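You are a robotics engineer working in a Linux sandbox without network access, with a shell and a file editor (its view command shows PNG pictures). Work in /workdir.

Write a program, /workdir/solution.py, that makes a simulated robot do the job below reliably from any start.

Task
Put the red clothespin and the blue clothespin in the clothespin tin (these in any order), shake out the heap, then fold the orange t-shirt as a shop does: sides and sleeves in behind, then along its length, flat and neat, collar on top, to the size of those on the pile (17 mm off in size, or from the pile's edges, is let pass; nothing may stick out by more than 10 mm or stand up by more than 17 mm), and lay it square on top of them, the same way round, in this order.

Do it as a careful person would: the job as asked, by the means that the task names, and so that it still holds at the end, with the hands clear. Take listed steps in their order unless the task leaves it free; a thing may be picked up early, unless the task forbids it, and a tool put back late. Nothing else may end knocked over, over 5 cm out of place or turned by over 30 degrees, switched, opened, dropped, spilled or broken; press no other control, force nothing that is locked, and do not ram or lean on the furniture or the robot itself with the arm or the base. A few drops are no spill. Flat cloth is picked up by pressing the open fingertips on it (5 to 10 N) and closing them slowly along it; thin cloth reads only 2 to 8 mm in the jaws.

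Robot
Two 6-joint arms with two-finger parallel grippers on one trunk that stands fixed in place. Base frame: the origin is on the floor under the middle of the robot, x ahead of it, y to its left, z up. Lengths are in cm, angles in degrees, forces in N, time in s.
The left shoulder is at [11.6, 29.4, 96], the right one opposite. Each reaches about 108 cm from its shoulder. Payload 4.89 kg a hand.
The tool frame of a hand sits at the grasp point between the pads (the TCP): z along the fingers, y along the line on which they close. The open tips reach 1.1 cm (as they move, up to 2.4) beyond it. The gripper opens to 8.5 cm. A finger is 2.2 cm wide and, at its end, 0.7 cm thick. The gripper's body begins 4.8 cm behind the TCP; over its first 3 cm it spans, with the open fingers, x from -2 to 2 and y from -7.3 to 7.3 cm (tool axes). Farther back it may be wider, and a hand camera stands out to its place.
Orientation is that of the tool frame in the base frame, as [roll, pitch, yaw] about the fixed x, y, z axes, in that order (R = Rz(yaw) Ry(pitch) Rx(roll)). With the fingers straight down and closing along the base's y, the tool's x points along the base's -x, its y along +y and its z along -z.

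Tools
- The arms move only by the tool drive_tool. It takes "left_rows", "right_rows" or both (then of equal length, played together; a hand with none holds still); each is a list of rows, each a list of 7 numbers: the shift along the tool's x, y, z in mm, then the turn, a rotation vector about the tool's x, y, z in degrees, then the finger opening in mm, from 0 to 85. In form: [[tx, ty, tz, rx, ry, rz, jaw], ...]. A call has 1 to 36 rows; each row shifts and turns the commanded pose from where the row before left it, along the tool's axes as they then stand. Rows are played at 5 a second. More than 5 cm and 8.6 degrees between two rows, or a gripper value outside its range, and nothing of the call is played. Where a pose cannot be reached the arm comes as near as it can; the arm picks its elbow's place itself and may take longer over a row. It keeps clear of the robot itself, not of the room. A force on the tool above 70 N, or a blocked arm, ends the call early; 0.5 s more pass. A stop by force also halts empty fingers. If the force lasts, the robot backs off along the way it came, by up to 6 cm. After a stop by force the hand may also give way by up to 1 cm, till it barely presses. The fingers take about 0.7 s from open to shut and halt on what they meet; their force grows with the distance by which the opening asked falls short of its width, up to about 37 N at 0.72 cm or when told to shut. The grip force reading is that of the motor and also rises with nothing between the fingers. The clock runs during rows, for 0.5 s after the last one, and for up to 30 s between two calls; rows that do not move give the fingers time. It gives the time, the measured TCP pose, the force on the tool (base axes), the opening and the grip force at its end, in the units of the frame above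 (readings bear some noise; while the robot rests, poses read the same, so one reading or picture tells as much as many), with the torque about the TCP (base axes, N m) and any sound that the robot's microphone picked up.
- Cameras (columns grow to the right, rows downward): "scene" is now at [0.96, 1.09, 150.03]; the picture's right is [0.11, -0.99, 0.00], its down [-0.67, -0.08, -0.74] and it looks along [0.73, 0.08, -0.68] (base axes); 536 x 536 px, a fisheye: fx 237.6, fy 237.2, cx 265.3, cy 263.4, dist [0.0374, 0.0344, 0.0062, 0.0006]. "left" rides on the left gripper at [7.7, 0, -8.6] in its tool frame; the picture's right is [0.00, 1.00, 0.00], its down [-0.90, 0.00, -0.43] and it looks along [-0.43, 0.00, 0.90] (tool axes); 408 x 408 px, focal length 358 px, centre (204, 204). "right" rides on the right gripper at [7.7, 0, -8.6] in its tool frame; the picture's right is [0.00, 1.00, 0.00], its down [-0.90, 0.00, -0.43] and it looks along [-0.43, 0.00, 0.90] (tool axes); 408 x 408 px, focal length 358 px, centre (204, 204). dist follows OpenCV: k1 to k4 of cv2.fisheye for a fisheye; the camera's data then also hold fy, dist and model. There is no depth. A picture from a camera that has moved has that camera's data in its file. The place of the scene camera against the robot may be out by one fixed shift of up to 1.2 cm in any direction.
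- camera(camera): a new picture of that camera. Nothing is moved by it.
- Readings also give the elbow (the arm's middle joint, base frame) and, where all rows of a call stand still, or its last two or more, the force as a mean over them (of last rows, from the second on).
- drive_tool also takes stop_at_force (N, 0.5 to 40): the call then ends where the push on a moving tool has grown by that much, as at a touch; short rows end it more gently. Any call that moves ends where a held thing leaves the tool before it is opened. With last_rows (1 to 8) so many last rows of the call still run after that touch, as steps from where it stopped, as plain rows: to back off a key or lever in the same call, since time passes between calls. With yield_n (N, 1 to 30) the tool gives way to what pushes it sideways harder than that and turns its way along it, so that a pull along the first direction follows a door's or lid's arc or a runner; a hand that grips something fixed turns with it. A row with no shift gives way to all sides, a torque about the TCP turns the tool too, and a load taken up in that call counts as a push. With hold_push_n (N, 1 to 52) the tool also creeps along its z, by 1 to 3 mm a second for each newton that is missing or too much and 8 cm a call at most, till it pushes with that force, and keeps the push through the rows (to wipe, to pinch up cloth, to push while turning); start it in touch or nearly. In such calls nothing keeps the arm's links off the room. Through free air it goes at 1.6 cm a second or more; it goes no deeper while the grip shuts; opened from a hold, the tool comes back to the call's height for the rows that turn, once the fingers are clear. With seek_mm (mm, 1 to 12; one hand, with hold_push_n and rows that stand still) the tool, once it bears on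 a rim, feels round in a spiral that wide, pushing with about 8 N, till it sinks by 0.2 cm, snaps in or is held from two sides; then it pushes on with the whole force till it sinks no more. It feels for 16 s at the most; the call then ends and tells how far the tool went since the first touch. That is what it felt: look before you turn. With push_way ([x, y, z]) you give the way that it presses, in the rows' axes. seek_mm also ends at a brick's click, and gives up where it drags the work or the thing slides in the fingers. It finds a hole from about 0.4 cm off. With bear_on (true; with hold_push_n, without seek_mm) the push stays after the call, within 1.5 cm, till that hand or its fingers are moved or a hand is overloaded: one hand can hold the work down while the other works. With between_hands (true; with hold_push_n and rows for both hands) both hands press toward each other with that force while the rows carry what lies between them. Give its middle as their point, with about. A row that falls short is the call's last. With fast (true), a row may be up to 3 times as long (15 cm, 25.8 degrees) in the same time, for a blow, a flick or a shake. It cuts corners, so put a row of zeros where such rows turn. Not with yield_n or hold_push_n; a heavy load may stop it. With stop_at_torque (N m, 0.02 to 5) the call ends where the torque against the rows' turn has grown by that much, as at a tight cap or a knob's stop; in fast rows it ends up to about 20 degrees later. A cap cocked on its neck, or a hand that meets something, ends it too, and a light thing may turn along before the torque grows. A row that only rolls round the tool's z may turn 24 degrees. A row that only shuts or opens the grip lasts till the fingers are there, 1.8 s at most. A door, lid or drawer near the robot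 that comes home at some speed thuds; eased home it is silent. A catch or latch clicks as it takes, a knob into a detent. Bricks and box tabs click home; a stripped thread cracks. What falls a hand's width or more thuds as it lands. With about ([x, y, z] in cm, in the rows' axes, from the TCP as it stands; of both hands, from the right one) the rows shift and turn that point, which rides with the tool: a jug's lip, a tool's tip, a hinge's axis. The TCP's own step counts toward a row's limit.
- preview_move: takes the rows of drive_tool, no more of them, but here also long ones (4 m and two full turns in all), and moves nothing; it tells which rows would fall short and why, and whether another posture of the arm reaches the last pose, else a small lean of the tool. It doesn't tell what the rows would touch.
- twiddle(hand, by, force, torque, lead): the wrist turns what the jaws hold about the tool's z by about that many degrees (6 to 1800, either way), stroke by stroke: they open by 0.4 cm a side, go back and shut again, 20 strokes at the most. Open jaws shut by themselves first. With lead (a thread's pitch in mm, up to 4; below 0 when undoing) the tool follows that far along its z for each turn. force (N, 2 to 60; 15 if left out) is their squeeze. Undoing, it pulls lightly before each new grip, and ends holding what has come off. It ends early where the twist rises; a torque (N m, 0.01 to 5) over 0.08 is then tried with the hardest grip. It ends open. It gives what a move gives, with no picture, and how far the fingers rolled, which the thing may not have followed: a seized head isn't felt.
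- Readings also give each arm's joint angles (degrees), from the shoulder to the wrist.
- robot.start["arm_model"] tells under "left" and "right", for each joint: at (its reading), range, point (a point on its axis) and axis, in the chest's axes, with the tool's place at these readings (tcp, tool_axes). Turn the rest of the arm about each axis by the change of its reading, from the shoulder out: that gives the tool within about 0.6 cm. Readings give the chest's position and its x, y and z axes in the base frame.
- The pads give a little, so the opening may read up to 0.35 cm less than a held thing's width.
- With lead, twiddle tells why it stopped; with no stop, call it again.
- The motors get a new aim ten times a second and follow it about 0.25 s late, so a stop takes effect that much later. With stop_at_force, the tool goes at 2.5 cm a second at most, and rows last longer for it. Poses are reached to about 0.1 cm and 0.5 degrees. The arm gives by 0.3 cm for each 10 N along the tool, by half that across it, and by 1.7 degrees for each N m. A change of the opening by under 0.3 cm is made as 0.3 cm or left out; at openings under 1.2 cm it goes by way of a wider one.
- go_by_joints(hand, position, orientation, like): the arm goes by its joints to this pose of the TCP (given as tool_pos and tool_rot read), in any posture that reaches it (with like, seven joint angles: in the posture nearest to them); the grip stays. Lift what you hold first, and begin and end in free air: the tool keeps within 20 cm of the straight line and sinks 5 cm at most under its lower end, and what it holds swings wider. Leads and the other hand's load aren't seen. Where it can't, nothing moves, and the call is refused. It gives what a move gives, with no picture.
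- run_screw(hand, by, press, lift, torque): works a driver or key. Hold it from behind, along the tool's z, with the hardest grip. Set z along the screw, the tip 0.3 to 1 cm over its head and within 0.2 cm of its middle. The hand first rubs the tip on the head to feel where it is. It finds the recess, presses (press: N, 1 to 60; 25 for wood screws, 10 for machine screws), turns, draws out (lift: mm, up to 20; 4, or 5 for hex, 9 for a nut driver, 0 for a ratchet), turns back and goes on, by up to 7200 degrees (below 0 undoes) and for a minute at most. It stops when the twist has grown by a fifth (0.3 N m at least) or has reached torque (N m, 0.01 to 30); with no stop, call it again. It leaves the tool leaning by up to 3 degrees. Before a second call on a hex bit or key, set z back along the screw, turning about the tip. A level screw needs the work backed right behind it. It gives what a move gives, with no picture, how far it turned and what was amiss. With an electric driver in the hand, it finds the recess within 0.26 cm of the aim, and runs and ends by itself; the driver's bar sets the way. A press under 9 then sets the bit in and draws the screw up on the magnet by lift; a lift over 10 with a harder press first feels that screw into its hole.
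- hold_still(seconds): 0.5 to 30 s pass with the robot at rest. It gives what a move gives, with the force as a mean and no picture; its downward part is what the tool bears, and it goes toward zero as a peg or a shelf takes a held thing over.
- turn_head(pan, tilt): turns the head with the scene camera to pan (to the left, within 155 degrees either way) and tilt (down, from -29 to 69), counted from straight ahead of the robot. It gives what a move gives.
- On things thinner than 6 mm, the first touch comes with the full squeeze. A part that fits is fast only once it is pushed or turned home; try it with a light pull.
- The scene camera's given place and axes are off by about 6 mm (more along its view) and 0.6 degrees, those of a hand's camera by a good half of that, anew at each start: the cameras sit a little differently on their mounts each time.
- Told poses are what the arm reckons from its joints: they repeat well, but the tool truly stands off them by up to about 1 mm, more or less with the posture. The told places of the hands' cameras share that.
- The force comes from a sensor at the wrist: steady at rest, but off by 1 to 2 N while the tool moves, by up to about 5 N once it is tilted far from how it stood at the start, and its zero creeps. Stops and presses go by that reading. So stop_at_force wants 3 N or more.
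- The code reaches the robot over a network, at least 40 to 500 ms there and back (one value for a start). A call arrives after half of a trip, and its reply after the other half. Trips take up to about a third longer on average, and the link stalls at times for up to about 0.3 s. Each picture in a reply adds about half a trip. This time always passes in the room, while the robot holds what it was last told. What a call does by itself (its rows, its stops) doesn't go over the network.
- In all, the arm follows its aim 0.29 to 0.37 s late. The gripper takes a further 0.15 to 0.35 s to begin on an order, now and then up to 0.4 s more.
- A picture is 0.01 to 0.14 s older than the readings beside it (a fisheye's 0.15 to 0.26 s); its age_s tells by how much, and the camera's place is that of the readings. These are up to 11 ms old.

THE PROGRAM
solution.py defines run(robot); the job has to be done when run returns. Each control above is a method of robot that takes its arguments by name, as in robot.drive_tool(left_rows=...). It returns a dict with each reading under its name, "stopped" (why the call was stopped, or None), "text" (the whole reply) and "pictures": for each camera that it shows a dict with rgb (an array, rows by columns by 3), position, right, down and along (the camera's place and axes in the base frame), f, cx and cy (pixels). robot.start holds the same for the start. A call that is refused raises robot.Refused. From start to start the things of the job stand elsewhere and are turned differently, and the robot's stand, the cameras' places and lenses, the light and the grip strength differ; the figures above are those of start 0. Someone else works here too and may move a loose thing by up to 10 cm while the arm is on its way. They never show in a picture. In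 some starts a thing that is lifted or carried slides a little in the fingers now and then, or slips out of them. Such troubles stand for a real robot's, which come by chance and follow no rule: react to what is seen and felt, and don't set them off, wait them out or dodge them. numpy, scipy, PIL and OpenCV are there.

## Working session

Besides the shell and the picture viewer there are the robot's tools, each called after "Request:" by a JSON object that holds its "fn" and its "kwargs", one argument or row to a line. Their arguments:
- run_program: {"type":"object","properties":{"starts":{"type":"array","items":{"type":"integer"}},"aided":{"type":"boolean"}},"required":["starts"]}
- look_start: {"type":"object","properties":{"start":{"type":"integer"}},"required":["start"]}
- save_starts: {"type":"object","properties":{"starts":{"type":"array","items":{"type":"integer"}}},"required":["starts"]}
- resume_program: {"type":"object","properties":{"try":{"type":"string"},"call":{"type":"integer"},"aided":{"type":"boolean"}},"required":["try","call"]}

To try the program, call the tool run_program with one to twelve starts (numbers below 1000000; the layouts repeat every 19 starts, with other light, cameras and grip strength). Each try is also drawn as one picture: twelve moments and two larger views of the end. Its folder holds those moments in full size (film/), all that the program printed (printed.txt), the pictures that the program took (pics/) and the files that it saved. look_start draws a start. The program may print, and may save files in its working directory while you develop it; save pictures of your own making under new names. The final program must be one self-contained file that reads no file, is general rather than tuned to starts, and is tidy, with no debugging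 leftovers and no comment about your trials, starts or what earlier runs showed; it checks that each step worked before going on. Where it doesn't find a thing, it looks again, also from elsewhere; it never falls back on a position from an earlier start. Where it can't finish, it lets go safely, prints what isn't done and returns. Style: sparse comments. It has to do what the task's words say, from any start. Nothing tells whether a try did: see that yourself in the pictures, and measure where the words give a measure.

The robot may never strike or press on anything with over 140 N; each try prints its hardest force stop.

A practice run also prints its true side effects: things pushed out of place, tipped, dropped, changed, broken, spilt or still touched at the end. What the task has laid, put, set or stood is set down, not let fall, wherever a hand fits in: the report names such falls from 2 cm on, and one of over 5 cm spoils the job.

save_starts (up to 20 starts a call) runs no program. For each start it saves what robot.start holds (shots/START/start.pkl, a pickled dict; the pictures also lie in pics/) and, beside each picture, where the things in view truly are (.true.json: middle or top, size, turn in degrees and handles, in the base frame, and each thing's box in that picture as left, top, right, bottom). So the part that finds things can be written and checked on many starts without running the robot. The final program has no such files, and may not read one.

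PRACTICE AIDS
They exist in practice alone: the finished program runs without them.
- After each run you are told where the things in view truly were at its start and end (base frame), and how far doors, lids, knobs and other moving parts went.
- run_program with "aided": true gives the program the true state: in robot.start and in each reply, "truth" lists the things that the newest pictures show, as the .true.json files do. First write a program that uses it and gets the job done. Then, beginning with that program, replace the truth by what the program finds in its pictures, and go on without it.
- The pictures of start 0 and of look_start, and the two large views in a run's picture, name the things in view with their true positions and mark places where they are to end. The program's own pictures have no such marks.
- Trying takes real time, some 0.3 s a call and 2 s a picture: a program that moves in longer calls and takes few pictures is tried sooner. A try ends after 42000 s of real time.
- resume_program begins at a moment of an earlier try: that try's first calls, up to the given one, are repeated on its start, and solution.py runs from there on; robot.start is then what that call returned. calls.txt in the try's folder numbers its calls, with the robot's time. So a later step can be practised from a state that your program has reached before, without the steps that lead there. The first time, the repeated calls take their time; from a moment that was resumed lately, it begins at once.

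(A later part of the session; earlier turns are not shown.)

```bash
cd /workdir/dev; cat src/05_calib.py src/10_pins.py src/20_sight.py; cat sim.py; ls
```

```text
def table_matches(first, second):
    """Pixels of the same spots of the table's grain in two pictures."""
    grid = Grid(cell=0.1)
    maps, bare = [], np.ones(grid.shape, bool)
    for picture in (first, second):
        rgb, seen = grid.view(picture)
        red, blue, _ = tints(cv2.blur(rgb, (5, 5)))
        if not seen.any():
            return np.zeros((2, 0, 2))
        bare &= seen & morph(np.hypot(red - np.median(red[seen]), blue - np.median(blue[seen])) < 0.1, cv2.MORPH_CLOSE, 4)
        logs = np.log(rgb.mean(-1) + 4)
        maps.append(cv2.GaussianBlur(logs, (0, 0), 1.2) - cv2.GaussianBlur(logs, (0, 0), 6))
    half, search = 20, 18
    usable = ndimage.minimum_filter(bare, 2 * half + 17, mode="constant")
    spots = []
    for r, c in np.argwhere(usable[::15, ::15]) * 15:
        far = half + search
        window = maps[1][max(r - far, 0):r + far + 1, max(c - far, 0):c + far + 1]
        if window.shape != (2 * far + 1,) * 2:
            continue
        score = cv2.matchTemplate(window, maps[0][r - half:r + half + 1, c - half:c + half + 1], cv2.TM_CCOEFF_NORMED)
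        i, j = np.unravel_index(score.argmax(), score.shape)
        if score[i, j] > 0.7 and 0 < i < 2 * search and 0 < j < 2 * search:
            fine = [(a - b) / (2 * (a + b - 2 * top) - 1e-9) for a, top, b in (score[i - 1:i + 2, j], score[i, j - 1:j + 2])]
            moved = np.array([r + i - search, c + j - search]) + fine
            spots.append((first.project(above(grid.place((r, c)))), second.project(above(grid.place(moved)))))
    return np.array(spots).reshape(-1, 2, 2).swapaxes(0, 1)


def mount_error(pictures):
    """How a hand camera sits on its mount, from pictures of the table taken at several poses."""
    pairs = [(a, b, *table_matches(a, b)) for a, b in itertools.combinations(pictures, 2)]
    usual = np.array([0.35, 0.35, 0.5, 0.006, 0.006, 0.006])

    def misses(error):
        apart = [remounted(a, error).on_plane(here) - remounted(b, error).on_plane(there) for a, b, here, there in pairs]
        return np.r_[np.vstack(apart).ravel() / 0.04, error / usual]

    fit = optimize.least_squares(misses, np.zeros(6), x_scale=usual, loss="soft_l1")
    print("calib", [len(p[2]) for p in pairs], (fit.x / usual).round(2), np.median(np.abs(fit.fun)) * 0.04)  #dbg
    return fit.x


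def calibrate(rig):
    pictures = {h: [] for h in HANDS}
    for x, height, yaw in ((72, 26, 0), (68, 14, -75), (68, 14, 75), (68, 7, 0)):
        rig.travel({h: (above((x, 8 + 20 * SIDE[h]), height), fingers_down(yaw), 85) for h in HANDS})
        for hand in HANDS:
            pictures[hand].append(rig.look(hand))
    rig.mount = {h: mount_error(pictures[h]) for h in HANDS}


PINS = ("blue", "red")
PIN_HEIGHT = 1.5
TIN_RADIUS, TIN_HEIGHT, TIN_FLOOR = 5.5, 5.0, 0.4


def find_pin(picture, colour, height=0.0):
    """Middle and heading of the clothespin, or None."""
    grid = Grid(cell=0.1 if picture.place[2] < TABLE_Z + 30 else 0.15)
    rgb, seen = grid.view(picture, height + 0.6 * PIN_HEIGHT)
    red, blue, _ = tints(cv2.GaussianBlur(rgb, (0, 0), 1))
    mask = (red > 0.45) & (blue > -0.12 - 0.3 * red) if colour == "red" else (blue > 0.2) & (red < -0.2)
    rim = morph(~seen, cv2.MORPH_DILATE, 2)
    for blob in blobs(morph(mask & seen, cv2.MORPH_CLOSE, 0.5 / grid.cell), 5 / grid.cell ** 2):
        middle, sides, angle = cv2.minAreaRect(grid.xy[blob].astype(np.float32))
        if 5.5 < max(sides) < 9.5 and min(sides) < 3.6 and not (blob & rim).any():
            spread = np.cov(grid.xy[blob].T)
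            along = np.linalg.eigh(spread)[1][:, 1]
            mean = grid.xy[blob].mean(0)
            return mean + along * ((middle - mean) @ along), heading(along)
    return None


def find_tin(picture):
    """Middle of the tin, from the fit of its outline, or None."""
    grid = Grid(cell=0.4)
    red, blue, light = tints(cv2.GaussianBlur(picture.rgb.astype(np.float32), (0, 0), 1))
    ground, seen = grid.view(picture)
    ground_red = tints(ground)[0][seen]
    if ground_red.size < 200:
        return None
    green = np.percentile(ground_red, 20)
    grey = (red > green + 0.16) & (red < green + 0.45) & (blue > -0.5) & (blue < 0.15)
    bare = (red < green + 0.16) & (blue < 0.1)
    vote = (grey.astype(np.float32) - bare) * picture.clear
    ring = np.array([way(a) for a in range(0, 360, 10)])

    def outline(middle, radius):
        points = [above(middle + radius * r, z) for r in ring for z in (0.3, TIN_HEIGHT)]
        hull = cv2.convexHull(np.round(picture.project(points) * 8).astype(np.int32))
        return cv2.fillConvexPoly(np.zeros_like(picture.clear), hull, 1, shift=3) > 0

    def score(middle):
        inside = outline(middle, TIN_RADIUS)
        return vote[inside].sum() - 0.5 * vote[outline(middle, TIN_RADIUS + 0.6) & ~inside].sum()

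    u, v = np.moveaxis(picture.project(np.dstack([grid.xy, np.full(grid.shape, TABLE_Z + TIN_HEIGHT)])).astype(np.float32), -1, 0)
    level = cv2.remap(vote, u, v, cv2.INTER_LINEAR)
    outer = disc(1.45 * TIN_RADIUS / grid.cell).astype(np.float32)
    inner = disc(TIN_RADIUS / grid.cell).astype(np.float32)
    inner = np.pad(inner, (len(outer) - len(inner)) // 2)
    match = cv2.filter2D(level, -1, inner / inner.sum() - (outer - inner) / (outer - inner).sum(), borderType=cv2.BORDER_REPLICATE)
    if match.max() < 0.6:
        return None
    middle = grid.place(np.unravel_index(match.argmax(), match.shape))
    for stride in (1.0, 1.0, 0.5, 0.5, 0.25, 0.12):
        middle = max((middle + stride * np.array([i, j]) for i in (0, -1, 1) for j in (0, -1, 1)), key=score)
    inside = outline(middle, TIN_RADIUS) & (picture.clear > 0)
    return middle if bare[inside].mean() < 0.12 else None




def search(rig, finder, name, hands=HANDS):
    """Looks over the table from one place after another until the finder sees its thing."""
    for hand in hands:
        for x, y, height in ((68, 38, 26), (80, 42, 28), (66, 22, 26), (62, 50, 24), (82, 20, 30)):
            rig.travel({hand: (above((x, y * SIDE[hand]), height), fingers_down(), 85)})
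            found = finder(rig.look(hand))
            if found is not None:
                return found
    raise Trouble(f"the {name} is not in view")


def look_into_tin(rig):
    """The tin's middle and the clothespins that lie in it, seen from close above."""
    for _ in range(3):
        tin = search(rig, find_tin, "clothespin tin")
        hand = "left" if tin[1] > 0 else "right"
        rig.travel({hand: (above(tin, 17), fingers_down(-90 * SIDE[hand]), 85)})
        picture = rig.look(hand)
        tin = find_tin(picture)
        if tin is not None:
            pins = {colour: find_pin(picture, colour, TIN_FLOOR) for colour in PINS}
            return tin, {colour: pin[0] for colour, pin in pins.items() if pin and np.linalg.norm(pin[0] - tin) < TIN_RADIUS - 1}
    raise Trouble("the clothespin tin is not where it seemed")


def pick_pin(rig, hand, colour):
    """Takes the clothespin by its sides; tells whether it is in the fingers."""
    pin, around = search(rig, lambda picture: find_pin(picture, colour), colour + " clothespin"), -90 * SIDE[hand]
    for _ in range(3):
        xy, rot = pin[0], fingers_down(around + wrap(pin[1] - around, 180))
        rig.travel({hand: (above(xy, 9), rot, 32)})
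        pin = find_pin(rig.look(hand), colour)
        if pin is None:
            return False
        if np.linalg.norm(pin[0] - xy) < 1.5:
            break
    xy, rot = pin[0], fingers_down(attitude(rot)[2] + wrap(pin[1] - attitude(rot)[2], 180))
    rig.go(hand, above(xy, 5.5), rot)
    if not rig.go(hand, above(xy, 0.35), step=0.5, stop_at_force=8):
        rig.set_jaws([hand], [0, 0])
    rig.go(hand, above(xy, TIN_HEIGHT + 2.5))
    return rig.holds(hand)


def drop_pin(rig, hand, tin, others):
    """Sets the held clothespin down on the tin's floor, beside what lies there."""
    rot = fingers_down(-90 * SIDE[hand])
    beside = np.array([-1.25 if others and np.mean(others, 0)[0] > tin[0] else 1.25, 0])
    rig.go(hand, above(tin + beside, 13), rot)
    for height in (13, 24):
        rig.go(hand, above(tin + beside, height))
        seen = find_tin(rig.look(hand))
        if seen is not None:
            tin = seen
            break
    rig.move({hand: [(above(tin + beside, 9),), (above(tin + beside, TIN_HEIGHT + 1),)]})
    if rig.holds(hand):
        rig.go(hand, above(tin + beside, TIN_FLOOR + 0.4), step=0.4, stop_at_force=4)
        rig.set_jaws([hand], [10 * rig.width(hand) + 10])
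    rig.go(hand, above(rig.tip(hand), 10), step=2.5)


def stow_pins(rig):
    for _ in range(9):
        tin, inside = look_into_tin(rig)
        print("TIN", tin, inside)  #dbg
        missing = [colour for colour in PINS if colour not in inside]
        if not missing:
            return
        hand = "left" if tin[1] > 0 else "right"
        if pick_pin(rig, hand, missing[0]):
            drop_pin(rig, hand, tin, list(inside.values()))
    raise Trouble(f"the {missing[0]} clothespin is not in the tin")


# Half the shirt's outline: along it from the hem, and across from its middle.
HEM, ARMPIT, CUFF_LOW, CUFF, SHOULDER, COLLAR_BASE, COLLAR = np.array(
    [(0, 16), (24.8, 16), (22.5, 19.2), (30.4, 25.7), (38.4, 14.7), (42, 7.2), (43.4, 6)])
HALF = np.array([(0, 0), HEM, ARMPIT, CUFF_LOW, CUFF, SHOULDER, COLLAR_BASE, COLLAR, (42.3, 3.5), (41.9, 0)])
PILE_HEIGHT = 4.5


def square_to(v):
    """The direction a quarter turn to the left."""
    return np.stack([-v[..., 1], v[..., 0]], -1)


def placed(points, pose):
    along = way(pose[2])
    return pose[:2] + np.asarray(points, float) @ np.array([along, square_to(along)])


def local(points, pose):
    along = way(pose[2])
    return (np.asarray(points, float) - pose[:2]) @ np.array([along, square_to(along)]).T


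def resampled(loop, spacing, smooth=1):
    """Evenly spaced points of a closed line, with their outward normals."""
    loop = loop if cv2.contourArea(loop.astype(np.float32), True) > 0 else loop[::-1]
    loop = np.vstack([loop, loop[:1]])
    run = np.r_[0, np.cumsum(np.linalg.norm(np.diff(loop, axis=0), axis=1))]
    marks = np.arange(spacing / 2, run[-1], spacing)
    points = np.stack([np.interp(marks, run, values) for values in loop.T], -1)
    return points, square_to(unit(np.roll(points, smooth, 0) - np.roll(points, -smooth, 0)))


def outline_of(mask, grid):
    loop = max(cv2.findContours(mask.astype(np.uint8), cv2.RETR_EXTERNAL, cv2.CHAIN_APPROX_NONE)[0], key=len)
    edge, normal = resampled(ndimage.gaussian_filter1d(grid.place(loop[:, 0, ::-1]), 1, axis=0, mode="wrap"), 0.4, 2)
    return edge + 0.5 * grid.cell * normal, normal


PATTERN = np.vstack([HALF, HALF[-2:0:-1] * [1, -1]])
PATTERN_AREA = cv2.contourArea(PATTERN.astype(np.float32))
SEAM, SEAM_NORMAL = resampled(PATTERN, 0.8)


def orange(rgb):
    red, blue, _ = tints(rgb)
    return (red > 0.3) & (red - blue > 0.7) & (blue < -0.1 - 0.3 * red)


class Sight:
    """The shirt's outline on a level plane: what every picture that shows a place takes for cloth."""

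    grid = Grid((52, *TABLE[1:]))

    def __init__(self, pictures, height=0.3):
        grid = self.grid
        cloth, plain, shown = np.ones(grid.shape, bool), np.zeros(grid.shape, bool), np.zeros(grid.shape, bool)
        self.rgb = np.zeros((*grid.shape, 3), np.float32)  #dbg
        for picture in pictures:
            rgb, seen = grid.view(picture, height)
            self.rgb[seen] = np.where(shown[seen, None], (self.rgb[seen] + rgb[seen]) / 2, rgb[seen])  #dbg
            rgb = cv2.GaussianBlur(rgb, (0, 0), 0.7)
            dyed = orange(rgb) & seen
            parts = blobs(morph(dyed, cv2.MORPH_OPEN, 2), 25 / grid.cell ** 2)
            near = morph(morph(sum(parts, np.zeros(grid.shape)), cv2.MORPH_CLOSE, 22), cv2.MORPH_DILATE, 2)
            inside = morph(near, cv2.MORPH_ERODE, 3)
            cloth &= ~seen | (near & dyed) | (inside & (tints(rgb)[0] > -0.03))
            plain |= dyed
            shown |= seen
        found = blobs(morph(cloth & shown, cv2.MORPH_OPEN, 1), 60 / grid.cell ** 2)
        if not found:
            raise Trouble("the t-shirt is not in view")
        self.mask = ndimage.binary_fill_holes(found[0])
        self.points = grid.xy[self.mask]
        self.middle, self.area = self.points.mean(0), len(self.points) * grid.cell ** 2
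        self.depth = grid.cell * (ndimage.distance_transform_edt(self.mask) - ndimage.distance_transform_edt(~self.mask))
        self.ink = grid.xy[morph((self.depth > 0.7) & cloth & ~plain, cv2.MORPH_OPEN, 1)]
        self.whole = not (morph(self.mask, cv2.MORPH_DILATE, 2) & ~shown).any()
        self.edge, self.normal = outline_of(self.mask, grid)
        self.tree = spatial.cKDTree(np.c_[self.edge, 2 * self.normal])

    def misfit(self, pose):
        """For each point of the pattern's outline, how far the nearest edge of like direction is, and which."""
        return self.tree.query(np.c_[placed(SEAM, pose), 2 * placed(SEAM_NORMAL, pose * [0, 0, 1])])

    def refined(self, pose):
        for reach in (3, 2, 2, 1.5, 1.2, 1, 1, 1):
            distance, nearest = self.misfit(pose)
            points, normal = placed(SEAM, pose), self.normal[nearest]
            weight = np.exp(-0.5 * (distance / reach) ** 2)[:, None]
            rows = weight * np.c_[normal, np.radians((square_to(points - pose[:2]) * normal).sum(1))]
            misses = weight[:, 0] * ((self.edge[nearest] - points) * normal).sum(1)
            pose = pose + np.linalg.solve(rows.T @ rows + 0.02 * np.eye(3), rows.T @ misses)
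        return pose

    def beyond(self, pose):
        """The area of cloth that lies outside the pattern."""
        corners = np.round(self.grid.cells(placed(PATTERN, pose))[:, ::-1]).astype(np.int32)
        rest = cv2.polylines(cv2.fillPoly(self.mask.astype(np.uint8), [corners], 0), [corners], True, 0, 10)
        return rest.sum() * self.grid.cell ** 2

    def fits(self):
        """Poses (hem's middle, heading to the collar) at which the pattern follows the edge, best first."""
        guesses = []
        for angle in range(0, 360, 6):
            spin = np.array([0, 0, angle])
            i, j = np.nonzero(self.normal[::2] @ placed(SEAM_NORMAL, spin).T > 0.96)
            shifts = self.edge[::2][i] - placed(SEAM, spin)[j] - self.middle
            votes = ndimage.gaussian_filter(np.histogram2d(*shifts.T, 100, [(-50, 50)] * 2)[0], 1)
            peaks = np.argwhere((votes == ndimage.maximum_filter(votes, 7)) & (votes > 0.8 * votes.max()))
            guesses += [(votes[tuple(peak)], np.r_[self.middle + peak - 49.5, angle]) for peak in peaks]
        scored = []
        for _, pose in sorted(guesses, key=lambda guess: -guess[0])[:30]:
            pose = self.refined(pose)
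            if all(np.abs(placed(PATTERN, pose) - placed(PATTERN, other)).max() > 3 for _, other in scored):
                scored.append((0.8 * np.exp(-self.misfit(pose)[0] ** 2).sum() - 0.1 * self.beyond(pose), pose))
        return sorted(scored, key=lambda fit: -fit[0])


def extent(edge, angle):
    """The rectangle round an outline: its pose (middle of the near end, heading), length and width."""
    points = local(edge, np.array([0, 0, angle]))
    low, high = points.min(0), points.max(0)
    return np.r_[placed((low[0], (low[1] + high[1]) / 2), np.array([0, 0, angle])), angle], *(high - low)


def side_line(edge, pose, side, start, end):
    """Slope and offset of the straight line along one side of an outline, in the pose's axes."""
    along, across = local(edge, pose).T
    chosen = (along > start) & (along < end) & (side * across > 3)
    if chosen.sum() < 8:
        raise Trouble("the cloth has no straight side")
    return stats.siegelslopes(across[chosen], along[chosen])[:2]


def squared(edge, angle):
    """The rectangle round a folded shirt that runs with its two sides."""
    pose, length, _ = extent(edge, angle)
    slope = np.mean([side_line(edge, pose, side, 0.12 * length, 0.8 * length)[0] for side in (1, -1)])
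    return extent(edge, angle + np.degrees(np.arctan(slope)))


def find_pile(picture):
    """The top shirt of the pile: its pose (middle of the fold, heading to the collar), length and width, or None."""
    grid = Grid()
    rgb, seen = grid.view(picture, PILE_HEIGHT - 1.1)
    red, blue, _ = tints(cv2.GaussianBlur(rgb, (0, 0), 0.7))
    found = blobs(morph((blue - red > 0.42) & (blue > 0.05) & seen, cv2.MORPH_CLOSE, 2), 150 / grid.cell ** 2)
    if not found:
        return None
    edge = outline_of(ndimage.binary_fill_holes(found[0]), grid)[0]
    _, sides, angle = cv2.minAreaRect(edge.astype(np.float32))
    ends = [squared(edge, wrap(angle + 90 * (sides[0] < sides[1]) + half)) for half in (0, 180)]

    def notch(end):
        along, across = local(edge, end[0]).T
        return end[1] - along[np.abs(across) < 1.5].max()

    return max(ends, key=notch)
# sim.py exp.py state seeds...   runs experiment(robot,k) in the stand-in on two cores
import sys,os,time,glob,shutil,traceback
os.environ['OMP_NUM_THREADS']=os.environ['OPENBLAS_NUM_THREADS']='1'
sys.path.insert(0,'/workdir/dev'); os.system('python3 /workdir/dev/build.py /workdir/dev/sol.py')
from world import *
from multiprocessing import Pool
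src=open('/workdir/dev/sol.py').read()+open(sys.argv[1]).read(); open('/tmp/simsrc.py','w').write(src); OUTD=os.environ.get('OUT','/tmp/m')
def one(k):
    G={}; exec(compile(src,'/tmp/simsrc.py','exec'),G); d=OUTD+'/start%d'%k; shutil.rmtree(d,ignore_errors=True); os.makedirs(d); os.chdir(d); sys.stdout=open('log.txt','w',buffering=1); t=time.time()
    w=World(k,**eval('dict(%s)'%sys.argv[2])); w.film=bool(os.environ.get('FILM'))
    try: r=G['experiment'](w,k)
    except Exception as e: traceback.print_exc(file=sys.stdout); r='EXC '+repr(e)+' @'+'>'.join(f.name for f in traceback.extract_tb(e.__traceback__)[2:])
    np.save('end.npy',w.c.pos); cv2.imwrite('end.png',w.view(eye=w.c.pos.mean(0)+[-22,-10,42],at=w.c.pos.mean(0),size=400,f=1.0)[...,::-1])
    if w.film and w.frames:
        F=w.frames[::max(1,-(-len(w.frames)//48))]; ims=[cv2.putText(w.view(P,a,size=240,**eval(os.environ.get("VIEW","{}"))),'%.1f'%t,(3,12),0,.4,(255,255,0)) for t,P,a in F]; ims+=[ims[0]*0]*(-len(ims)%8)
        cv2.imwrite('film.png',np.vstack([np.hstack(ims[i:i+8]) for i in range(0,len(ims),8)])[...,::-1])
    print(k,'t%.0f busy%.0f real%.0f grips%d'%(w.t,w.busy,time.time()-t,w.grips),r,str(w.notes)[:300],file=sys.stderr)
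with Pool(2) as p: p.map(one,[int(a) for a in sys.argv[3:]],1)
build.py
cloth.py
devmain.py
e1.py
e2.py
e3.py
e4.py
e5.py
e6.py
fh.py
free.py
geo.py
jit.py
kin.py
lib0.py
mock.py
mounts.pkl
moves.py
old_fold.py
old_handle.py
piles.pkl
rows.py
sheet.py
sheet2.py
sim.py
sol.py
src
src_008
t2.py
t_pins.py
util.py
world.py
```

```bash
cd /workdir/dev; cat world.py; cat cloth.py | head -120
```

```text
"""Offline stand-in for the robot: own cloth model + renderer."""
import sys,pickle,os,numpy as np,cv2
sys.path.insert(0,'/workdir/dev')
from scipy.spatial.transform import Rotation as Rot
from jit import jit
from cloth import Cloth,f4,i4,OUT
import sol as S
cv2.setNumThreads(1)
@jit
def raster(P,T,nt,w,h,zb,tid,bary):
    for t in range(nt):
        a=P[T[3*t]]
        b=P[T[3*t+1]]
        c=P[T[3*t+2]]
        lo=min(a,min(b,c))
        hi=max(a,max(b,c))
        if Z(lo)<=0.0: continue
        e=b-a
        f=c-a
        det=X(e)*Y(f)-Y(e)*X(f)
        if abs(det)<1e-6: continue
        for y in range(max(0,int(Y(lo))+1),min(h,int(Y(hi))+1)):
            for x in range(max(0,int(X(lo))+1),min(w,int(X(hi))+1)):
                dx=x-X(a)
                dy=y-Y(a)
                s=(dx*Y(f)-dy*X(f))/det
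                u=(dy*X(e)-dx*Y(e))/det
                if s>=-0.001 and u>=-0.001 and s+u<=1.001:
                    q=vec((1.0-s-u)*Z(a),s*Z(b),u*Z(c))
                    z=X(q)+Y(q)+Z(q)
                    if z>zb[y*w+x]:
                        zb[y*w+x]=z
                        tid[y*w+x]=t
                        bary[y*w+x]=q/z
    return 0
def shirt_tex(base,front):
    im=np.zeros((460,540,3),np.uint8); im[:]=base; p=lambda a:np.round((np.array(a)+[27,1])*10).astype(np.int32); dk=tuple(int(c*.72) for c in base)
    cv2.polylines(im,[p([(-16,1.7),(16,1.7)])],0,dk,2)
    for s in(1,-1):
        cv2.polylines(im,[p([(16*s,24.8),(14.3*s,31),(14.7*s,38.4)]),p([(17.9*s,23.5),(24.4*s,31.5)])],0,dk,2)
    cv2.ellipse(im,tuple(map(int,p((0,42.5)))),(70,65 if front else 25),0,180,360,dk,2)
    if front:
        cv2.fillPoly(im,[p([(-4,23),(4,23),(4,27.5),(5,28),(-5,28),(-4,27.5)])],(70,55,55))
        for x in(-3,0,3): cv2.polylines(im,[p([(x,30),(x+.4,31),(x-.4,32),(x,33)])],0,(225,215,200),4)
    return im.astype(np.float32)
TEX=[shirt_tex((190,110,50),0),shirt_tex((190,110,50),1),shirt_tex((60,100,150),1)]
def prism(poly,z0,z1):
    n=len(poly); V=np.r_[np.c_[poly,np.full(n,z0)],np.c_[poly,np.full(n,z1)],[[*np.mean(poly,0),z1]]]
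    return V,np.array([t for i in range(n) for j in [(i+1)%n] for t in((i,j,n+j),(i,n+j,n+i),(n+i,n+j,2*n))])
def rot2(a): c,s=S.way(a); return np.array([[c,-s],[s,c]])
SQ=np.array([(-1,-1),(1,-1),(1,1),(-1,1)])/2
PILE=np.array([(-8.4,20.6),(8.4,20.6),(9.45,21.6),(9.45,40),(8.6,41),(7.2,41.8),(6,43.4),(3.5,42.3),(0,41.9),(-3.5,42.3),(-6,43.4),(-7.2,41.8),(-8.6,41),(-9.45,40),(-9.45,21.6)])
CAM=np.array([[0,1,0],[-.902,0,-.432],[-.432,0,.902]]).T
def ext(j): return np.interp(j,[30,45,60,85],[2.4,2.2,1.9,1.1])
class World:
    class Refused(Exception): pass
    def __init__(s,seed,state='heap',miss=0.0,slip=0.0,pins_done=False,**kw):
        s.rng=r=np.random.default_rng(seed); s.seed=seed; s.miss=miss; s.slip=slip
        s.base=pickle.load(open(f'/workdir/shots/{seed%19}/start.pkl','rb'))
        s.arms={h:S.Arm(s.base['arm_model'][h],np.array([0,0,96.])) for h in S.HANDS}
        s.cmd={h:[np.array(s.base[h+'_tool_pos']),Rot.from_euler('xyz',s.base[h+'_tool_rot'],degrees=True).as_matrix(),85.] for h in S.HANDS}
        s.act={h:[v[0].copy(),v[1].copy(),85.] for h,v in s.cmd.items()}; s.free={h:v[0].copy() for h,v in s.cmd.items()}; s.mid={h:v[0].copy() for h,v in s.cmd.items()}
        s.F={h:np.zeros(3) for h in S.HANDS}; s.hold={h:None for h in S.HANDS}; s.t=0; s.busy=0; s.notes=[]; s.grips=0
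        s.pile=(np.array([r.uniform(76,89.5),r.uniform(-42,-31)]),r.uniform(-107,-62)); pl=pickle.load(open('/workdir/dev/piles.pkl','rb')).get(seed%19); s.pile=(np.array(pl[0]),pl[1]-90) if pl else s.pile; s.tin=np.array([r.uniform(84,91),r.uniform(39,46)])
        s.pins={c:[np.array([x+r.uniform(-2,2),r.uniform(38,44),74.]),r.uniform(-110,-70)] for c,x in(('red',66),('blue',73.5))}
        if pins_done:
            for c,d in(('red',-1.25),('blue',1.25)): s.pins[c]=[np.r_[s.tin+[d,0],74.4],-90]
        s.pinned=None; s.skip_pins=pins_done
        s.c=Cloth(**{**dict(bend=r.uniform(1.5,2.1),mu=r.uniform(.4,.6),mut=r.uniform(.7,.95)),**kw}); s.boxes()
        s.awake=0; s.frames=[]; s.film=False
        if isinstance(state,str) and state=='heap': s.heap()
        elif isinstance(state,str):
            uv=s.c.uv; P=np.c_[uv[:,1]-21,uv[:,0]]@rot2(r.uniform(-4,4)).T+[81+r.uniform(-1,1),9+r.uniform(-1,1)]; s.c.set(np.c_[P,np.full(len(P),74.2)])
        else: s.c.set(state)
        g=cv2.GaussianBlur(r.normal(0,1,(700,1200)).astype(np.float32),(0,0),sigmaX=14,sigmaY=2); g2=cv2.GaussianBlur(r.normal(0,1,(700,1200)).astype(np.float32),(0,0),2)
        s.table=(1+.06*g/g.std()+.03*g2/g2.std())[...,None]*np.float32([78,100,82])
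        s.cast={c:r.uniform(.94,1.06,3)*r.uniform(.75,1.15) for c in('left','right','scene')}
        s.start=dict(s.reply(),arm_model=s.base['arm_model'],pictures={c:s.picture(c) for c in s.cast})
    def boxes(s): s.c.boxes([(np.r_[s.pile[0],78.45],s.pile[1],9.45,11.2,1.),(np.r_[s.pile[0],74.8],s.pile[1],12,14,.8),(np.r_[s.tin,79],0,5,5,2.5)])
    def heap(s):
        f='/tmp/heap%d.npy'%(s.seed%40); r=np.random.default_rng(s.seed%40); c=s.c
        if not os.path.exists(f):
            P=np.c_[c.uv-(0,22),np.zeros(c.n)]@Rot.from_euler('z',r.uniform(0,6.3)).as_matrix().T; i=np.array([r.integers(c.n)])
            c.set(P-P[i]+[85,2,125]+r.normal(0,.03,P.shape))
            for k in range(150): c.step(i,np.array([[85,2,125]]))
            for k in range(130): c.step(i,np.array([[85+2*np.sin(k/12),2+2*np.sin(k/17),125-k/3]]))
            for k in range(80): c.step()
            np.save(f,c.pos)
        P=np.load(f); P[:,:2]=(P[:,:2]-P[:,:2].mean(0))@rot2(s.rng.uniform(0,360)).T+[85.5,2.5]; c.set(P)
    def note(s,t):
        s.notes.append(t); print('  !!',t)
    def reply(s,stopped=None,text=''):
        d={'stopped':stopped,'text':text,'t':round(s.t,1),'chest position':[0,0,96.]}
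        for h,(p,R,j) in s.act.items():
            d.update({h+'_tool_pos':p.round(2).tolist(),h+'_tool_rot':Rot.from_matrix(R).as_euler('xyz',degrees=True).round(2).tolist(),h+'_contact_force':(s.F[h]+s.rng.normal(0,.3,3)).round(1).tolist(),h+'_grip_width':round(j/10,2),h+'_finger_force':30. if s.cmd[h][2]<j-.5 or j<.1 else 0.})
        return d
    def floor(s,xy):
        l=np.abs(rot2(s.pile[1]).T@(xy-s.pile[0])); z=78.45 if l[0]<9.5 and l[1]<11.5 else 74.8 if l[0]<12 and l[1]<14 else 74.4 if np.linalg.norm(xy-s.tin)<5.5 else 74 if xy[0]>58 else 0
        return z
    def grab(s,h):
        p,R,j=s.act[h]; tip=p+R[:,2]*ext(j)
        for c,(q,a) in s.pins.items():
            l=(q-tip)@R
            if abs(l[0])<3 and abs(l[1])<j/20 and abs(l[2])<1.2 and abs(S.wrap(a-S.heading(R[:,0]),180))<25: return dict(pin=c,w=15.5,l=l*[1,0,1])
        L=(s.c.pos-tip)@R; flat=abs(R[2,1])<.5
        if not os.environ.get('OLD'):
            i,a,b=s.c.gathered(tip,R,j,s.rng); o=s.hold[S.OTHER[h]]
            if len(i) and o and 'i' in o: k=~np.isin(i,o['i']); i,a,b=i[k],a[k],b[k]
            if not len(i) or s.rng.random()<s.miss: return dict(w=0)
            s.grips+=1; cl=[]
            for u in s.c.uv[i]:
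                if all(np.linalg.norm(u-v)>5 for v in cl): cl.append(u)
            print('GRAB',h,[u.round().astype(int).tolist() for u in cl])
            return dict(i=i,a=a,b=b,j=j,w=np.clip(len(i)*.6,1.2,8),u=0,flat=flat)
        if flat: i=np.where((np.abs(L[:,0])<1.25)&(np.abs(L[:,1])<j/20+.35)&(L[:,2]<.7+1.2*abs(R[2,0]))&(L[:,2]>-7))[0]
        else: i=np.where((np.abs(L[:,0])<1.25)&(np.abs(L[:,1])<j/20)&(L[:,2]<0)&(L[:,2]>-5))[0]
        o=s.hold[S.OTHER[h]]
        if o and 'i' in o: i=np.setdiff1d(i,o['i'])
        if not len(i): return dict(w=0)
        s.grips+=1; cl=[]
        for u in s.c.uv[i]:
            if all(np.linalg.norm(u-v)>5 for v in cl): cl.append(u)
        print('GRAB',h,[u.round().astype(int).tolist() for u in cl])
        if s.rng.random()<s.miss: print('  (missed)'); return dict(w=0)
        a=L[i]; b=a.copy()
        if flat:
            up=np.minimum(s.c.pos[i,2]-s.c.pos[i,2].min(),3)*.4; sg=np.clip(a[:,1]/.5,-1,1)
            b[:,1]=sg*(.18+up); b[:,2]=-(j/20+.35-np.abs(a[:,1]))*.9-up-.1
            w=np.clip(len(i)*.6,1.2,12)
            if j<32 and os.environ.get('GENTLE'):
                k=np.abs(a[:,1])<max(.9,np.abs(a[:,1]).min()+.01); i=i[k]; a=a[k]; b=a*[1,.85,1]+[0,0,-.2]
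        else:
            y=a[:,1]-np.polyval(np.polyfit(a[:,2],a[:,1],1),a[:,2]) if len(i)>3 else a[:,1]*0
            b[:,1]=y*.9; w=np.clip(np.ptp(y)*6,1.2,20)
        return dict(i=i,a=a,b=b,j=j,w=w,u=0,flat=flat)
    def tick(s,aim):
        """0.02 s"""
        s.t+=.02; idx=[];tg=[]
        for h,(p,R,j) in aim.items():
            A=s.act[h]; s.mid[h]+=(p-s.mid[h])*.25; s.free[h]+=(s.mid[h]-s.free[h])*.25
            if np.abs(A[1]-R).max()>1e-5: U,_,V=np.linalg.svd(A[1]+(R-A[1])*.16); A[1]=U@V
            H=s.hold[h]
            if j<A[2]-2 and H is None and j<A[2]*.8 and (j<16 or s.F[h][2]>1): H=s.hold[h]=s.grab(h)
            A[2]=max(A[2]+np.clip(j-A[2],-2,2.4),H['w'] if H else 0)
            tip=s.free[h]+A[1][:,2]*ext(A[2]); low=tip[2]-1.1*abs(A[1][2,0])-abs(A[1][2,1])*(A[2]/20+.7)
            l=np.abs(rot2(s.pile[1]).T@(tip[:2]-s.pile[0])); dep=min(13.1-l[0],15.1-l[1]); prev=s.__dict__.setdefault('prev',{}).get(h,tip); s.prev[h]=tip
            if low<74.6 and prev[2]<74.9 and 0<dep<.9 and (tip-prev)[:2]@(s.pile[0]-tip[:2])>0:
                d=(tip-prev)[:2]
                if np.linalg.norm(s.c.pos.mean(0)[:2]-s.pile[0])<6: s.c.x[:,:2]+=d.astype(np.float32)
                s.pile=(s.pile[0]+d,s.pile[1]); s.boxes()
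            fl=s.floor(tip[:2])
            if low<fl+2 and abs(A[1][2,1])<.5 and not H:
                P=s.c.pos; fl+=min(1.2,.05*((np.abs(P[:,:2]-tip[:2])<1.2).all(1)).sum())
            pen=max(0,fl+.05-low)
            if pen>2.4: s.note('rammed %s %s'%(h,tip.round(1))) if not s.notes or 'rammed' not in s.notes[-1] else 0
            A[0]=s.free[h]+[0,0,pen]; s.F[h]=np.array([0,0,pen/.03]); tip=tip+[0,0,pen]
            if H and 'i' in H:
                u=np.clip((H['j']-A[2])/(H['j']-H['w']+1e-6),0,1); opening=j>A[2]-.01 and j>H['w']+1 and u<H['u']+1e-6 and H['u']>.9
                H['u']=max(u,H['u'])
                if opening and (pen<.02 or abs(j-A[2])<.01 or u==0): H=s.hold[h]=None
                elif u>.99 and tip[2]>84 and s.rng.random()<s.slip*.02: s.hold[h]=dict(w=0); s.lost=h; print('  (slipped)')
                else: idx.append(H['i']); tg.append(tip+(H['a']+(H['b']-H['a'])*u)@A[1].T)
            elif H and j>H['w']+3 and j>=A[2]:
                if 'pin' in H:
                    q=s.pins[H['pin']][0]; z=s.floor(q[:2])
                    if q[2]-z>2: s.note('pin dropped')
                    q[2]=z
                s.hold[h]=None
            elif H and 'pin' in H: s.pins[H['pin']]=[tip+A[1]@H['l'],S.heading(A[1][:,0])]
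        if len(idx)==2:
            D=tg[0][:,None]-tg[1]; d=np.linalg.norm(D,axis=2); rest=np.linalg.norm(s.c.uv[idx[0]][:,None]-s.c.uv[idx[1]],axis=2); f=max(0,(d-rest).max())*2.5; v=S.unit(D.mean((0,1)))
            s.F['left']=s.F['left']-f*v; s.F['right']=s.F['right']+f*v
            if f>22: s.note('torn from grip'); s.hold['right']=dict(w=0); s.lost='right'
        if idx:
            s.awake=45; i=np.concatenate(idx); t=np.vstack(tg); s.c.step(i,(s.c.pos[i]+t)/2); s.c.step(i,t)
        elif s.awake: s.awake-=1; s.c.step(); s.c.step()
        if s.awake:
            s.busy+=.02
            if s.film and round(s.busy/.02)%25==0: s.frames.append((s.t,s.c.pos,{h:[v[0].copy(),v[1].copy(),v[2]] for h,v in s.act.items()}))
    def drive_tool(s,left_rows=None,right_rows=None,fast=False,stop_at_force=None,hold_push_n=None,last_rows=0):
        rows={h:r for h,r in(('left',left_rows),('right',right_rows)) if r}; n=len(next(iter(rows.values()))); assert 1<=n<=36 and all(len(r)==n for r in rows.values())
        for r in sum(rows.values(),[]):
            if np.linalg.norm(r[:3])>(150 if fast else 50) or np.linalg.norm(r[3:6])>(25.8 if fast else 8.6) or not 0<=r[6]<=85: raise s.Refused(str(r))
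        for _ in range(8): s.tick(s.cmd)
        F0={h:s.F[h].copy() for h in rows}; stopped=None; text=''; s.lost=None
        for k in range(n):
            old={h:list(v) for h,v in s.cmd.items()}; new=dict(old); T=.2
            for h in rows:
                r=np.array(rows[h][k]); p,R,j=old[h]; new[h]=[p+R@r[:3]/10,R@Rot.from_rotvec(r[3:6],degrees=True).as_matrix(),r[6]]
                if stop_at_force: T=max(T,np.linalg.norm(r[:3])/25)
                if np.linalg.norm(r[:6])<.5 and abs(j-r[6])>1: T=max(T,.6)
                if hold_push_n: new[h][0]=new[h][0]+R[:,2]*np.clip((hold_push_n-s.F[h][2])*.025,-.3,.3)
            B={h:s.arms[h].balls(v[0]+2.4*v[1][:,2],v[1]) for h,v in new.items()}
            bad=[h for h in B if B[h] is None and s.arms[h].solve(*new[h][:2]) is None]
            if bad or (all(b is not None for b in B.values()) and S.gap(*B.values())<0):
                text='%s hand out of reach, approached as far as the arm can: row %d (short by 1 cm)'%((bad or list(rows))[0],k+1); s.note(('reach %s '%bad if bad else 'arms meet ')+str({h:(v[0].round().tolist(),S.attitude(v[1]).round().tolist()) for h,v in new.items()})); break
            m=round(T/.02)
            for q in range(1,m+1):
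                s.cmd={h:[old[h][0]+(new[h][0]-old[h][0])*q/m,old[h][1]+(new[h][1]-old[h][1])*q/m,new[h][2]] for h in old}; s.tick(s.cmd)
                for h in rows:
                    if stop_at_force and np.linalg.norm(s.F[h])-np.linalg.norm(F0[h])>stop_at_force: stopped='stopped in row %d (%s hand): the force on the tool changed by as much as was asked'%(k+1,h)
                    if np.linalg.norm(s.F[h])>70: stopped='stopped: the force on the tool passed its limit'; s.note('force')
                if s.lost: stopped='stopped in row %d (%s hand): the held thing left the tool'%(k+1,s.lost)
                if stopped: break
            if stopped:
                for h in rows: s.cmd[h][0]=s.free[h].copy(); s.cmd[h][1]=s.act[h][1].copy()
                break
        for _ in range(25): s.tick(s.cmd)
        for h in rows: s.act[h][1]=s.cmd[h][1].copy()
        return s.reply(stopped,text)
    def hold_still(s,seconds):
        for _ in range(int(seconds/.02)): s.tick(s.cmd)
        return s.reply()
    def turn_head(s,**k): return s.reply()
    def meshes(s,act):
        M=[]; c,a=s.pile; R=rot2(a)
        M.append((*prism(SQ*[24,28]@R.T+c,74,74.8),(205,203,195))); M.append((*prism((PILE-[-.3,32.3])*.94@R.T+c,74.8,76.9),(170,150,50)))
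        M.append((*prism((PILE-[0,32])*.94@R.T+c,76.9,78.2),'pile'))
        ring=np.array([S.way(a) for a in range(0,360,15)])*5.5+s.tin; V,T=prism(ring,74,79); M.append((V,T[np.arange(len(T))%3<2],(165,163,150))); M.append((*prism(ring,74,74.4),(135,133,122)))
        for k,(p,a) in s.pins.items(): M.append((*prism(SQ*[7.4,1.6]@rot2(a).T+p[:2],p[2],p[2]+1.5),(185,55,50) if k=='red' else (45,90,165)))
        for h,(p,R,j) in act.items():
            for sg in(1,-1): V,T=prism(SQ*[2.2,.7]+[0,sg*(j/20+.35)],-4.8,ext(j)); M.append((V@R.T+p,T,(35,35,35)))
            V,T=prism(SQ*[4,9],-12,-6); M.append((V@R.T+p,T,(35,35,35)))
        return M
    def render(s,pic,P=None,act=None):
        P=s.c.pos if P is None else P; M=[(P,s.c.T,'cloth')]+s.meshes(act or s.act); h,w=pic.rgb.shape[:2]
        off=np.cumsum([0]+[len(m[0]) for m in M]); V=np.vstack([m[0] for m in M]); T=i4(np.vstack([m[1]+o for m,o in zip(M,off)])); obj=np.repeat(np.arange(len(M)),[len(m[1]) for m in M])
        z=(V-pic.place)@pic.axes[:,2]; Q=f4(np.c_[pic.project(V),np.where(z>.6,1/np.maximum(z,.6),-1)])
        rays=pic.rays(np.stack(np.meshgrid(np.arange(w),np.arange(h)),-1)); d=(73.9-pic.place[2])/np.minimum(rays[...,2],-1e-3); G=pic.place+rays*d[...,None]
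        on=(G[...,0]>58)&(G[...,0]<128)&(np.abs(G[...,1])<60)
        im=cv2.remap(s.table,((G[...,1]+60)*10).astype(np.float32),((G[...,0]-58)*10).astype(np.float32),cv2.INTER_LINEAR,borderMode=cv2.BORDER_REFLECT); im[~on]=(125,122,118)
        zb=np.where(on,1/(d*(rays@pic.axes[:,2])),0).astype(np.float32).ravel(); tid=np.full(h*w,-1,np.int32); bary=np.zeros((h*w,4),np.float32)
        raster(Q,T,len(T),w,h,zb,tid,bary)
        N=np.cross(V[T[:,1]]-V[T[:,0]],V[T[:,2]]-V[T[:,0]]); VN=np.zeros_like(P); [np.add.at(VN,s.c.T[:,k],N[:len(s.c.T)]) for k in range(3)]
        k=np.where(tid>=0)[0]; t=tid[k]; b=bary[k,:3,None]; n=S.unit(N[t]); ry=rays.reshape(-1,3)[k]; facing=(n*ry).sum(1)<0
        col=np.array([(0,0,0) if isinstance(m[2],str) else m[2] for m in M],np.float32)[obj[t]]; X=(V[T[t]]*b).sum(1)
        look=lambda tex,uv:tex[np.clip((uv[:,1]+1)*10,0,459).astype(int),np.clip((uv[:,0]+27)*10,0,539).astype(int)]
        c=obj[t]==0; uv=(s.c.uv[T[t[c]]]*b[c]).sum(1); col[c]=np.where(facing[c,None],look(TEX[1],uv),look(TEX[0],uv)); n[c]=S.unit((VN[T[t[c]]]*b[c]).sum(1))
        c=obj[t]==3; col[c]=look(TEX[2],(X[c,:2]-s.pile[0])@rot2(s.pile[1])+[0,32])
        n*=np.where(facing,1,-1)[:,None]; im=im.reshape(-1,3); im[k]=col*(.62+.38*(n@S.unit([-.3,.2,1])))[:,None]
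        Z=np.full(h*w,74,np.float32); Z[k]=np.clip(X[:,2],74,84); Z=Z.reshape(h,w); ao=np.clip(1-.45*np.maximum(cv2.GaussianBlur(Z,(0,0),5)-Z,0),.55,1)
        return im.reshape(h,w,3)*ao[...,None]
    def picture(s,cam):
        if cam=='scene': d=dict(s.base['pictures']['scene'])
        else:
            p,R,_=s.act[cam]; A=R@CAM; d=dict(rgb=np.zeros((408,408,3),np.uint8),position=p+R@[7.7,0,-8.6],right=A[:,0],down=A[:,1],along=A[:,2],f=358.,cx=204.,cy=204.)
        im=cv2.GaussianBlur(s.render(S.Picture(d)),(0,0),.6)*s.cast[cam]
        d['rgb']=np.clip(im+s.rng.normal(0,2,im.shape),0,255).astype(np.uint8); return d
    def camera(s,camera):
        for _ in range(10): s.tick(s.cmd)
        return {'pictures':{camera:s.picture(camera)},'truth':[dict(name='mesh',pos=s.c.pos)]}
    def view(s,P=None,act=None,eye=(25,-25,135),at=(80,3,84),size=300,f=1.1):
        z=S.unit(np.array(at)-eye); x=S.unit(np.cross(z,[0,0,1])); d=dict(rgb=np.zeros((size,size,3),np.uint8),position=eye,right=x,down=np.cross(z,x),along=z,f=size*f,cx=size/2,cy=size/2)
        return np.clip(s.render(S.Picture(d),P,act),0,255).astype(np.uint8)
import numpy as np,cv2
from scipy.spatial import Delaunay
from jit import jit
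HALF=[(0,0),(16,0),(16,24.8),(19.2,22.5),(25.7,30.4),(20.5,34.8),(14.7,38.4),(7.2,42.0),(6.0,43.4),(3.5,42.3),(0,41.9)]
OUT=np.array(HALF[1:]+[(-x,y) for x,y in HALF[-2:0:-1]],float)
EZ=(0.,0.,1.,0.); ZERO=(0.,0.,0.,0.)
def mesh(h=1.4):
    B=[]
    for a,b in zip(OUT,np.roll(OUT,-1,0)):
        n=max(1,round(np.linalg.norm(b-a)/h)); B+=[a+(b-a)*i/n for i in range(n)]
    C=OUT.astype(np.float32); rng=np.random.default_rng(0)
    I=[(x+(j%2)*h/2,y) for j,y in enumerate(np.arange(0,45,h*.866)) for x in np.arange(-28,28,h)]
    I=[p+rng.normal(0,.1,2) for p in np.array(I) if cv2.pointPolygonTest(C,tuple(p),True)>.65*h]
    P=np.array(B+I); T=Delaunay(P).simplices
    cr=lambda a,b:a[...,0]*b[...,1]-a[...,1]*b[...,0]
    T=np.array([t for t in T if cv2.pointPolygonTest(C,tuple(P[t].mean(0)),True)>.05])
    flip=cr(P[T[:,1]]-P[T[:,0]],P[T[:,2]]-P[T[:,0]])<0; T[flip]=T[flip][:,::-1]
    ed={}
    for t in T:
        for k in range(3): ed.setdefault(tuple(sorted((t[k],t[(k+1)%3]))),[]).append(t[(k+2)%3])
    E=np.array(list(ed)); E=E[rng.permutation(len(E))]; Q=np.array([[*e,*o] for e,o in ed.items() if len(o)==2]); Q=Q[rng.permutation(len(Q))]
    bd=np.array([len(ed[tuple(e)])==1 for e in E])
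    cot=lambda a,b:(a*b).sum(1)/np.abs(cr(a,b))
    x0,x1,x2,x3=[P[Q[:,i]] for i in range(4)]; e0=x1-x0
    c1,c2,c3,c4=cot(e0,x2-x0),cot(e0,x3-x0),cot(-e0,x2-x1),cot(-e0,x3-x1)
    K=np.stack([c3+c4,c1+c2,-c1-c3,-c2-c4],1)/np.sqrt((np.abs(cr(e0,x2-x0))+np.abs(cr(e0,x3-x0)))/2)[:,None]
    return P,T,E,bd,Q,K,cv2.contourArea(C)/len(P)
@jit
def broad(x,n,T,nt,E,ne,bd,uv,head,nxt,C,cap,reach):
    for i in range(32768): head[i]=-1
    for i in range(n):
        p=x[i]*0.5
        k=(int(X(p))&31)+32*(int(Y(p))&31)+1024*(int(Z(p))&31)
        nxt[i]=head[k]
        head[k]=i
    m=0
    for t in range(nt):
        a=x[T[3*t]]
        b=x[T[3*t+1]]
        c=x[T[3*t+2]]
        lo=(min(a,min(b,c))-reach)*0.5
        hi=(max(a,max(b,c))+reach)*0.5
        g=(a+b+c)*0.33333
        r=sqrt(max(dot(a-g,a-g),max(dot(b-g,b-g),dot(c-g,c-g))))+reach*0.6
        u=(uv[T[3*t]]+uv[T[3*t+1]]+uv[T[3*t+2]])*0.33333
        nr=cross(b-a,c-a)
        nr=nr/sqrt(dot(nr,nr)+1e-9)
        for ix in range(int(X(lo)),int(X(hi))+1):
            for iy in range(int(Y(lo)),int(Y(hi))+1):
                for iz in range(int(Z(lo)),int(Z(hi))+1):
                    i=head[(ix&31)+32*(iy&31)+1024*(iz&31)]
                    while i>=0:
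                        d=x[i]-g
                        if dot(d,d)<r*r and abs(dot(d,nr))<reach and dot(uv[i]-u,uv[i]-u)>3.3 and m<cap:
                            C[5*m]=i
                            C[5*m+1]=T[3*t]
                            C[5*m+2]=T[3*t+1]
                            C[5*m+3]=T[3*t+2]
                            C[5*m+4]=0
                            m+=1
                        i=nxt[i]
    for e in range(ne):
        if bd[e]==1:
            g=(x[E[2*e]]+x[E[2*e+1]])
            u=(uv[E[2*e]]+uv[E[2*e+1]])
            for f in range(ne):
                d=x[E[2*f]]+x[E[2*f+1]]-g
                if dot(d,d)<6.0:
                    d=uv[E[2*f]]+uv[E[2*f+1]]-u
                    if dot(d,d)>18.0 and m<cap:
                        C[5*m]=E[2*e]
                        C[5*m+1]=E[2*e+1]
                        C[5*m+2]=E[2*f]
                        C[5*m+3]=E[2*f+1]
                        C[5*m+4]=1
                        m+=1
    return m
@jit
def narrow(x,C,m,A,Wt,N,lim):
    k=0
    for j in range(m):
        p=x[C[5*j]]
        a=x[C[5*j+1]]
        b=x[C[5*j+2]]
        c=x[C[5*j+3]]
        if C[5*j+4]==0:
            e=b-a
            f=c-a
            d=p-a
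        else:
            e=p-a
            f=c-b
            d=p-b
        ee=dot(e,e)
        ef=dot(e,f)
        ff=dot(f,f)
        de=dot(d,e)
        df=dot(d,f)
        q=1.0/(ee*ff-ef*ef+1e-6)
        s=(ff*de-ef*df)*q
        t=(ee*df-ef*de)*q
        if s<-0.12 or t<-0.12 or s>1.1 or t>1.1: continue
        s=max(s,0.0)
        t=max(t,0.0)
        if C[5*j+4]==0:
            if s+t>1.12: continue
            q=1.0/max(s+t,1.0)
            s=s*q
            t=t*q
            w=vec(1.0,s+t-1.0,-s)
        else:
            w=vec(1.0-s,s,t-1.0)
        d=d-e*s-f*t
        q=sqrt(dot(d,d)+1e-12)
        if q<lim:
            A[k]=5*j
            Wt[k]=w
            N[k]=d/q
            k+=1
    return k
```

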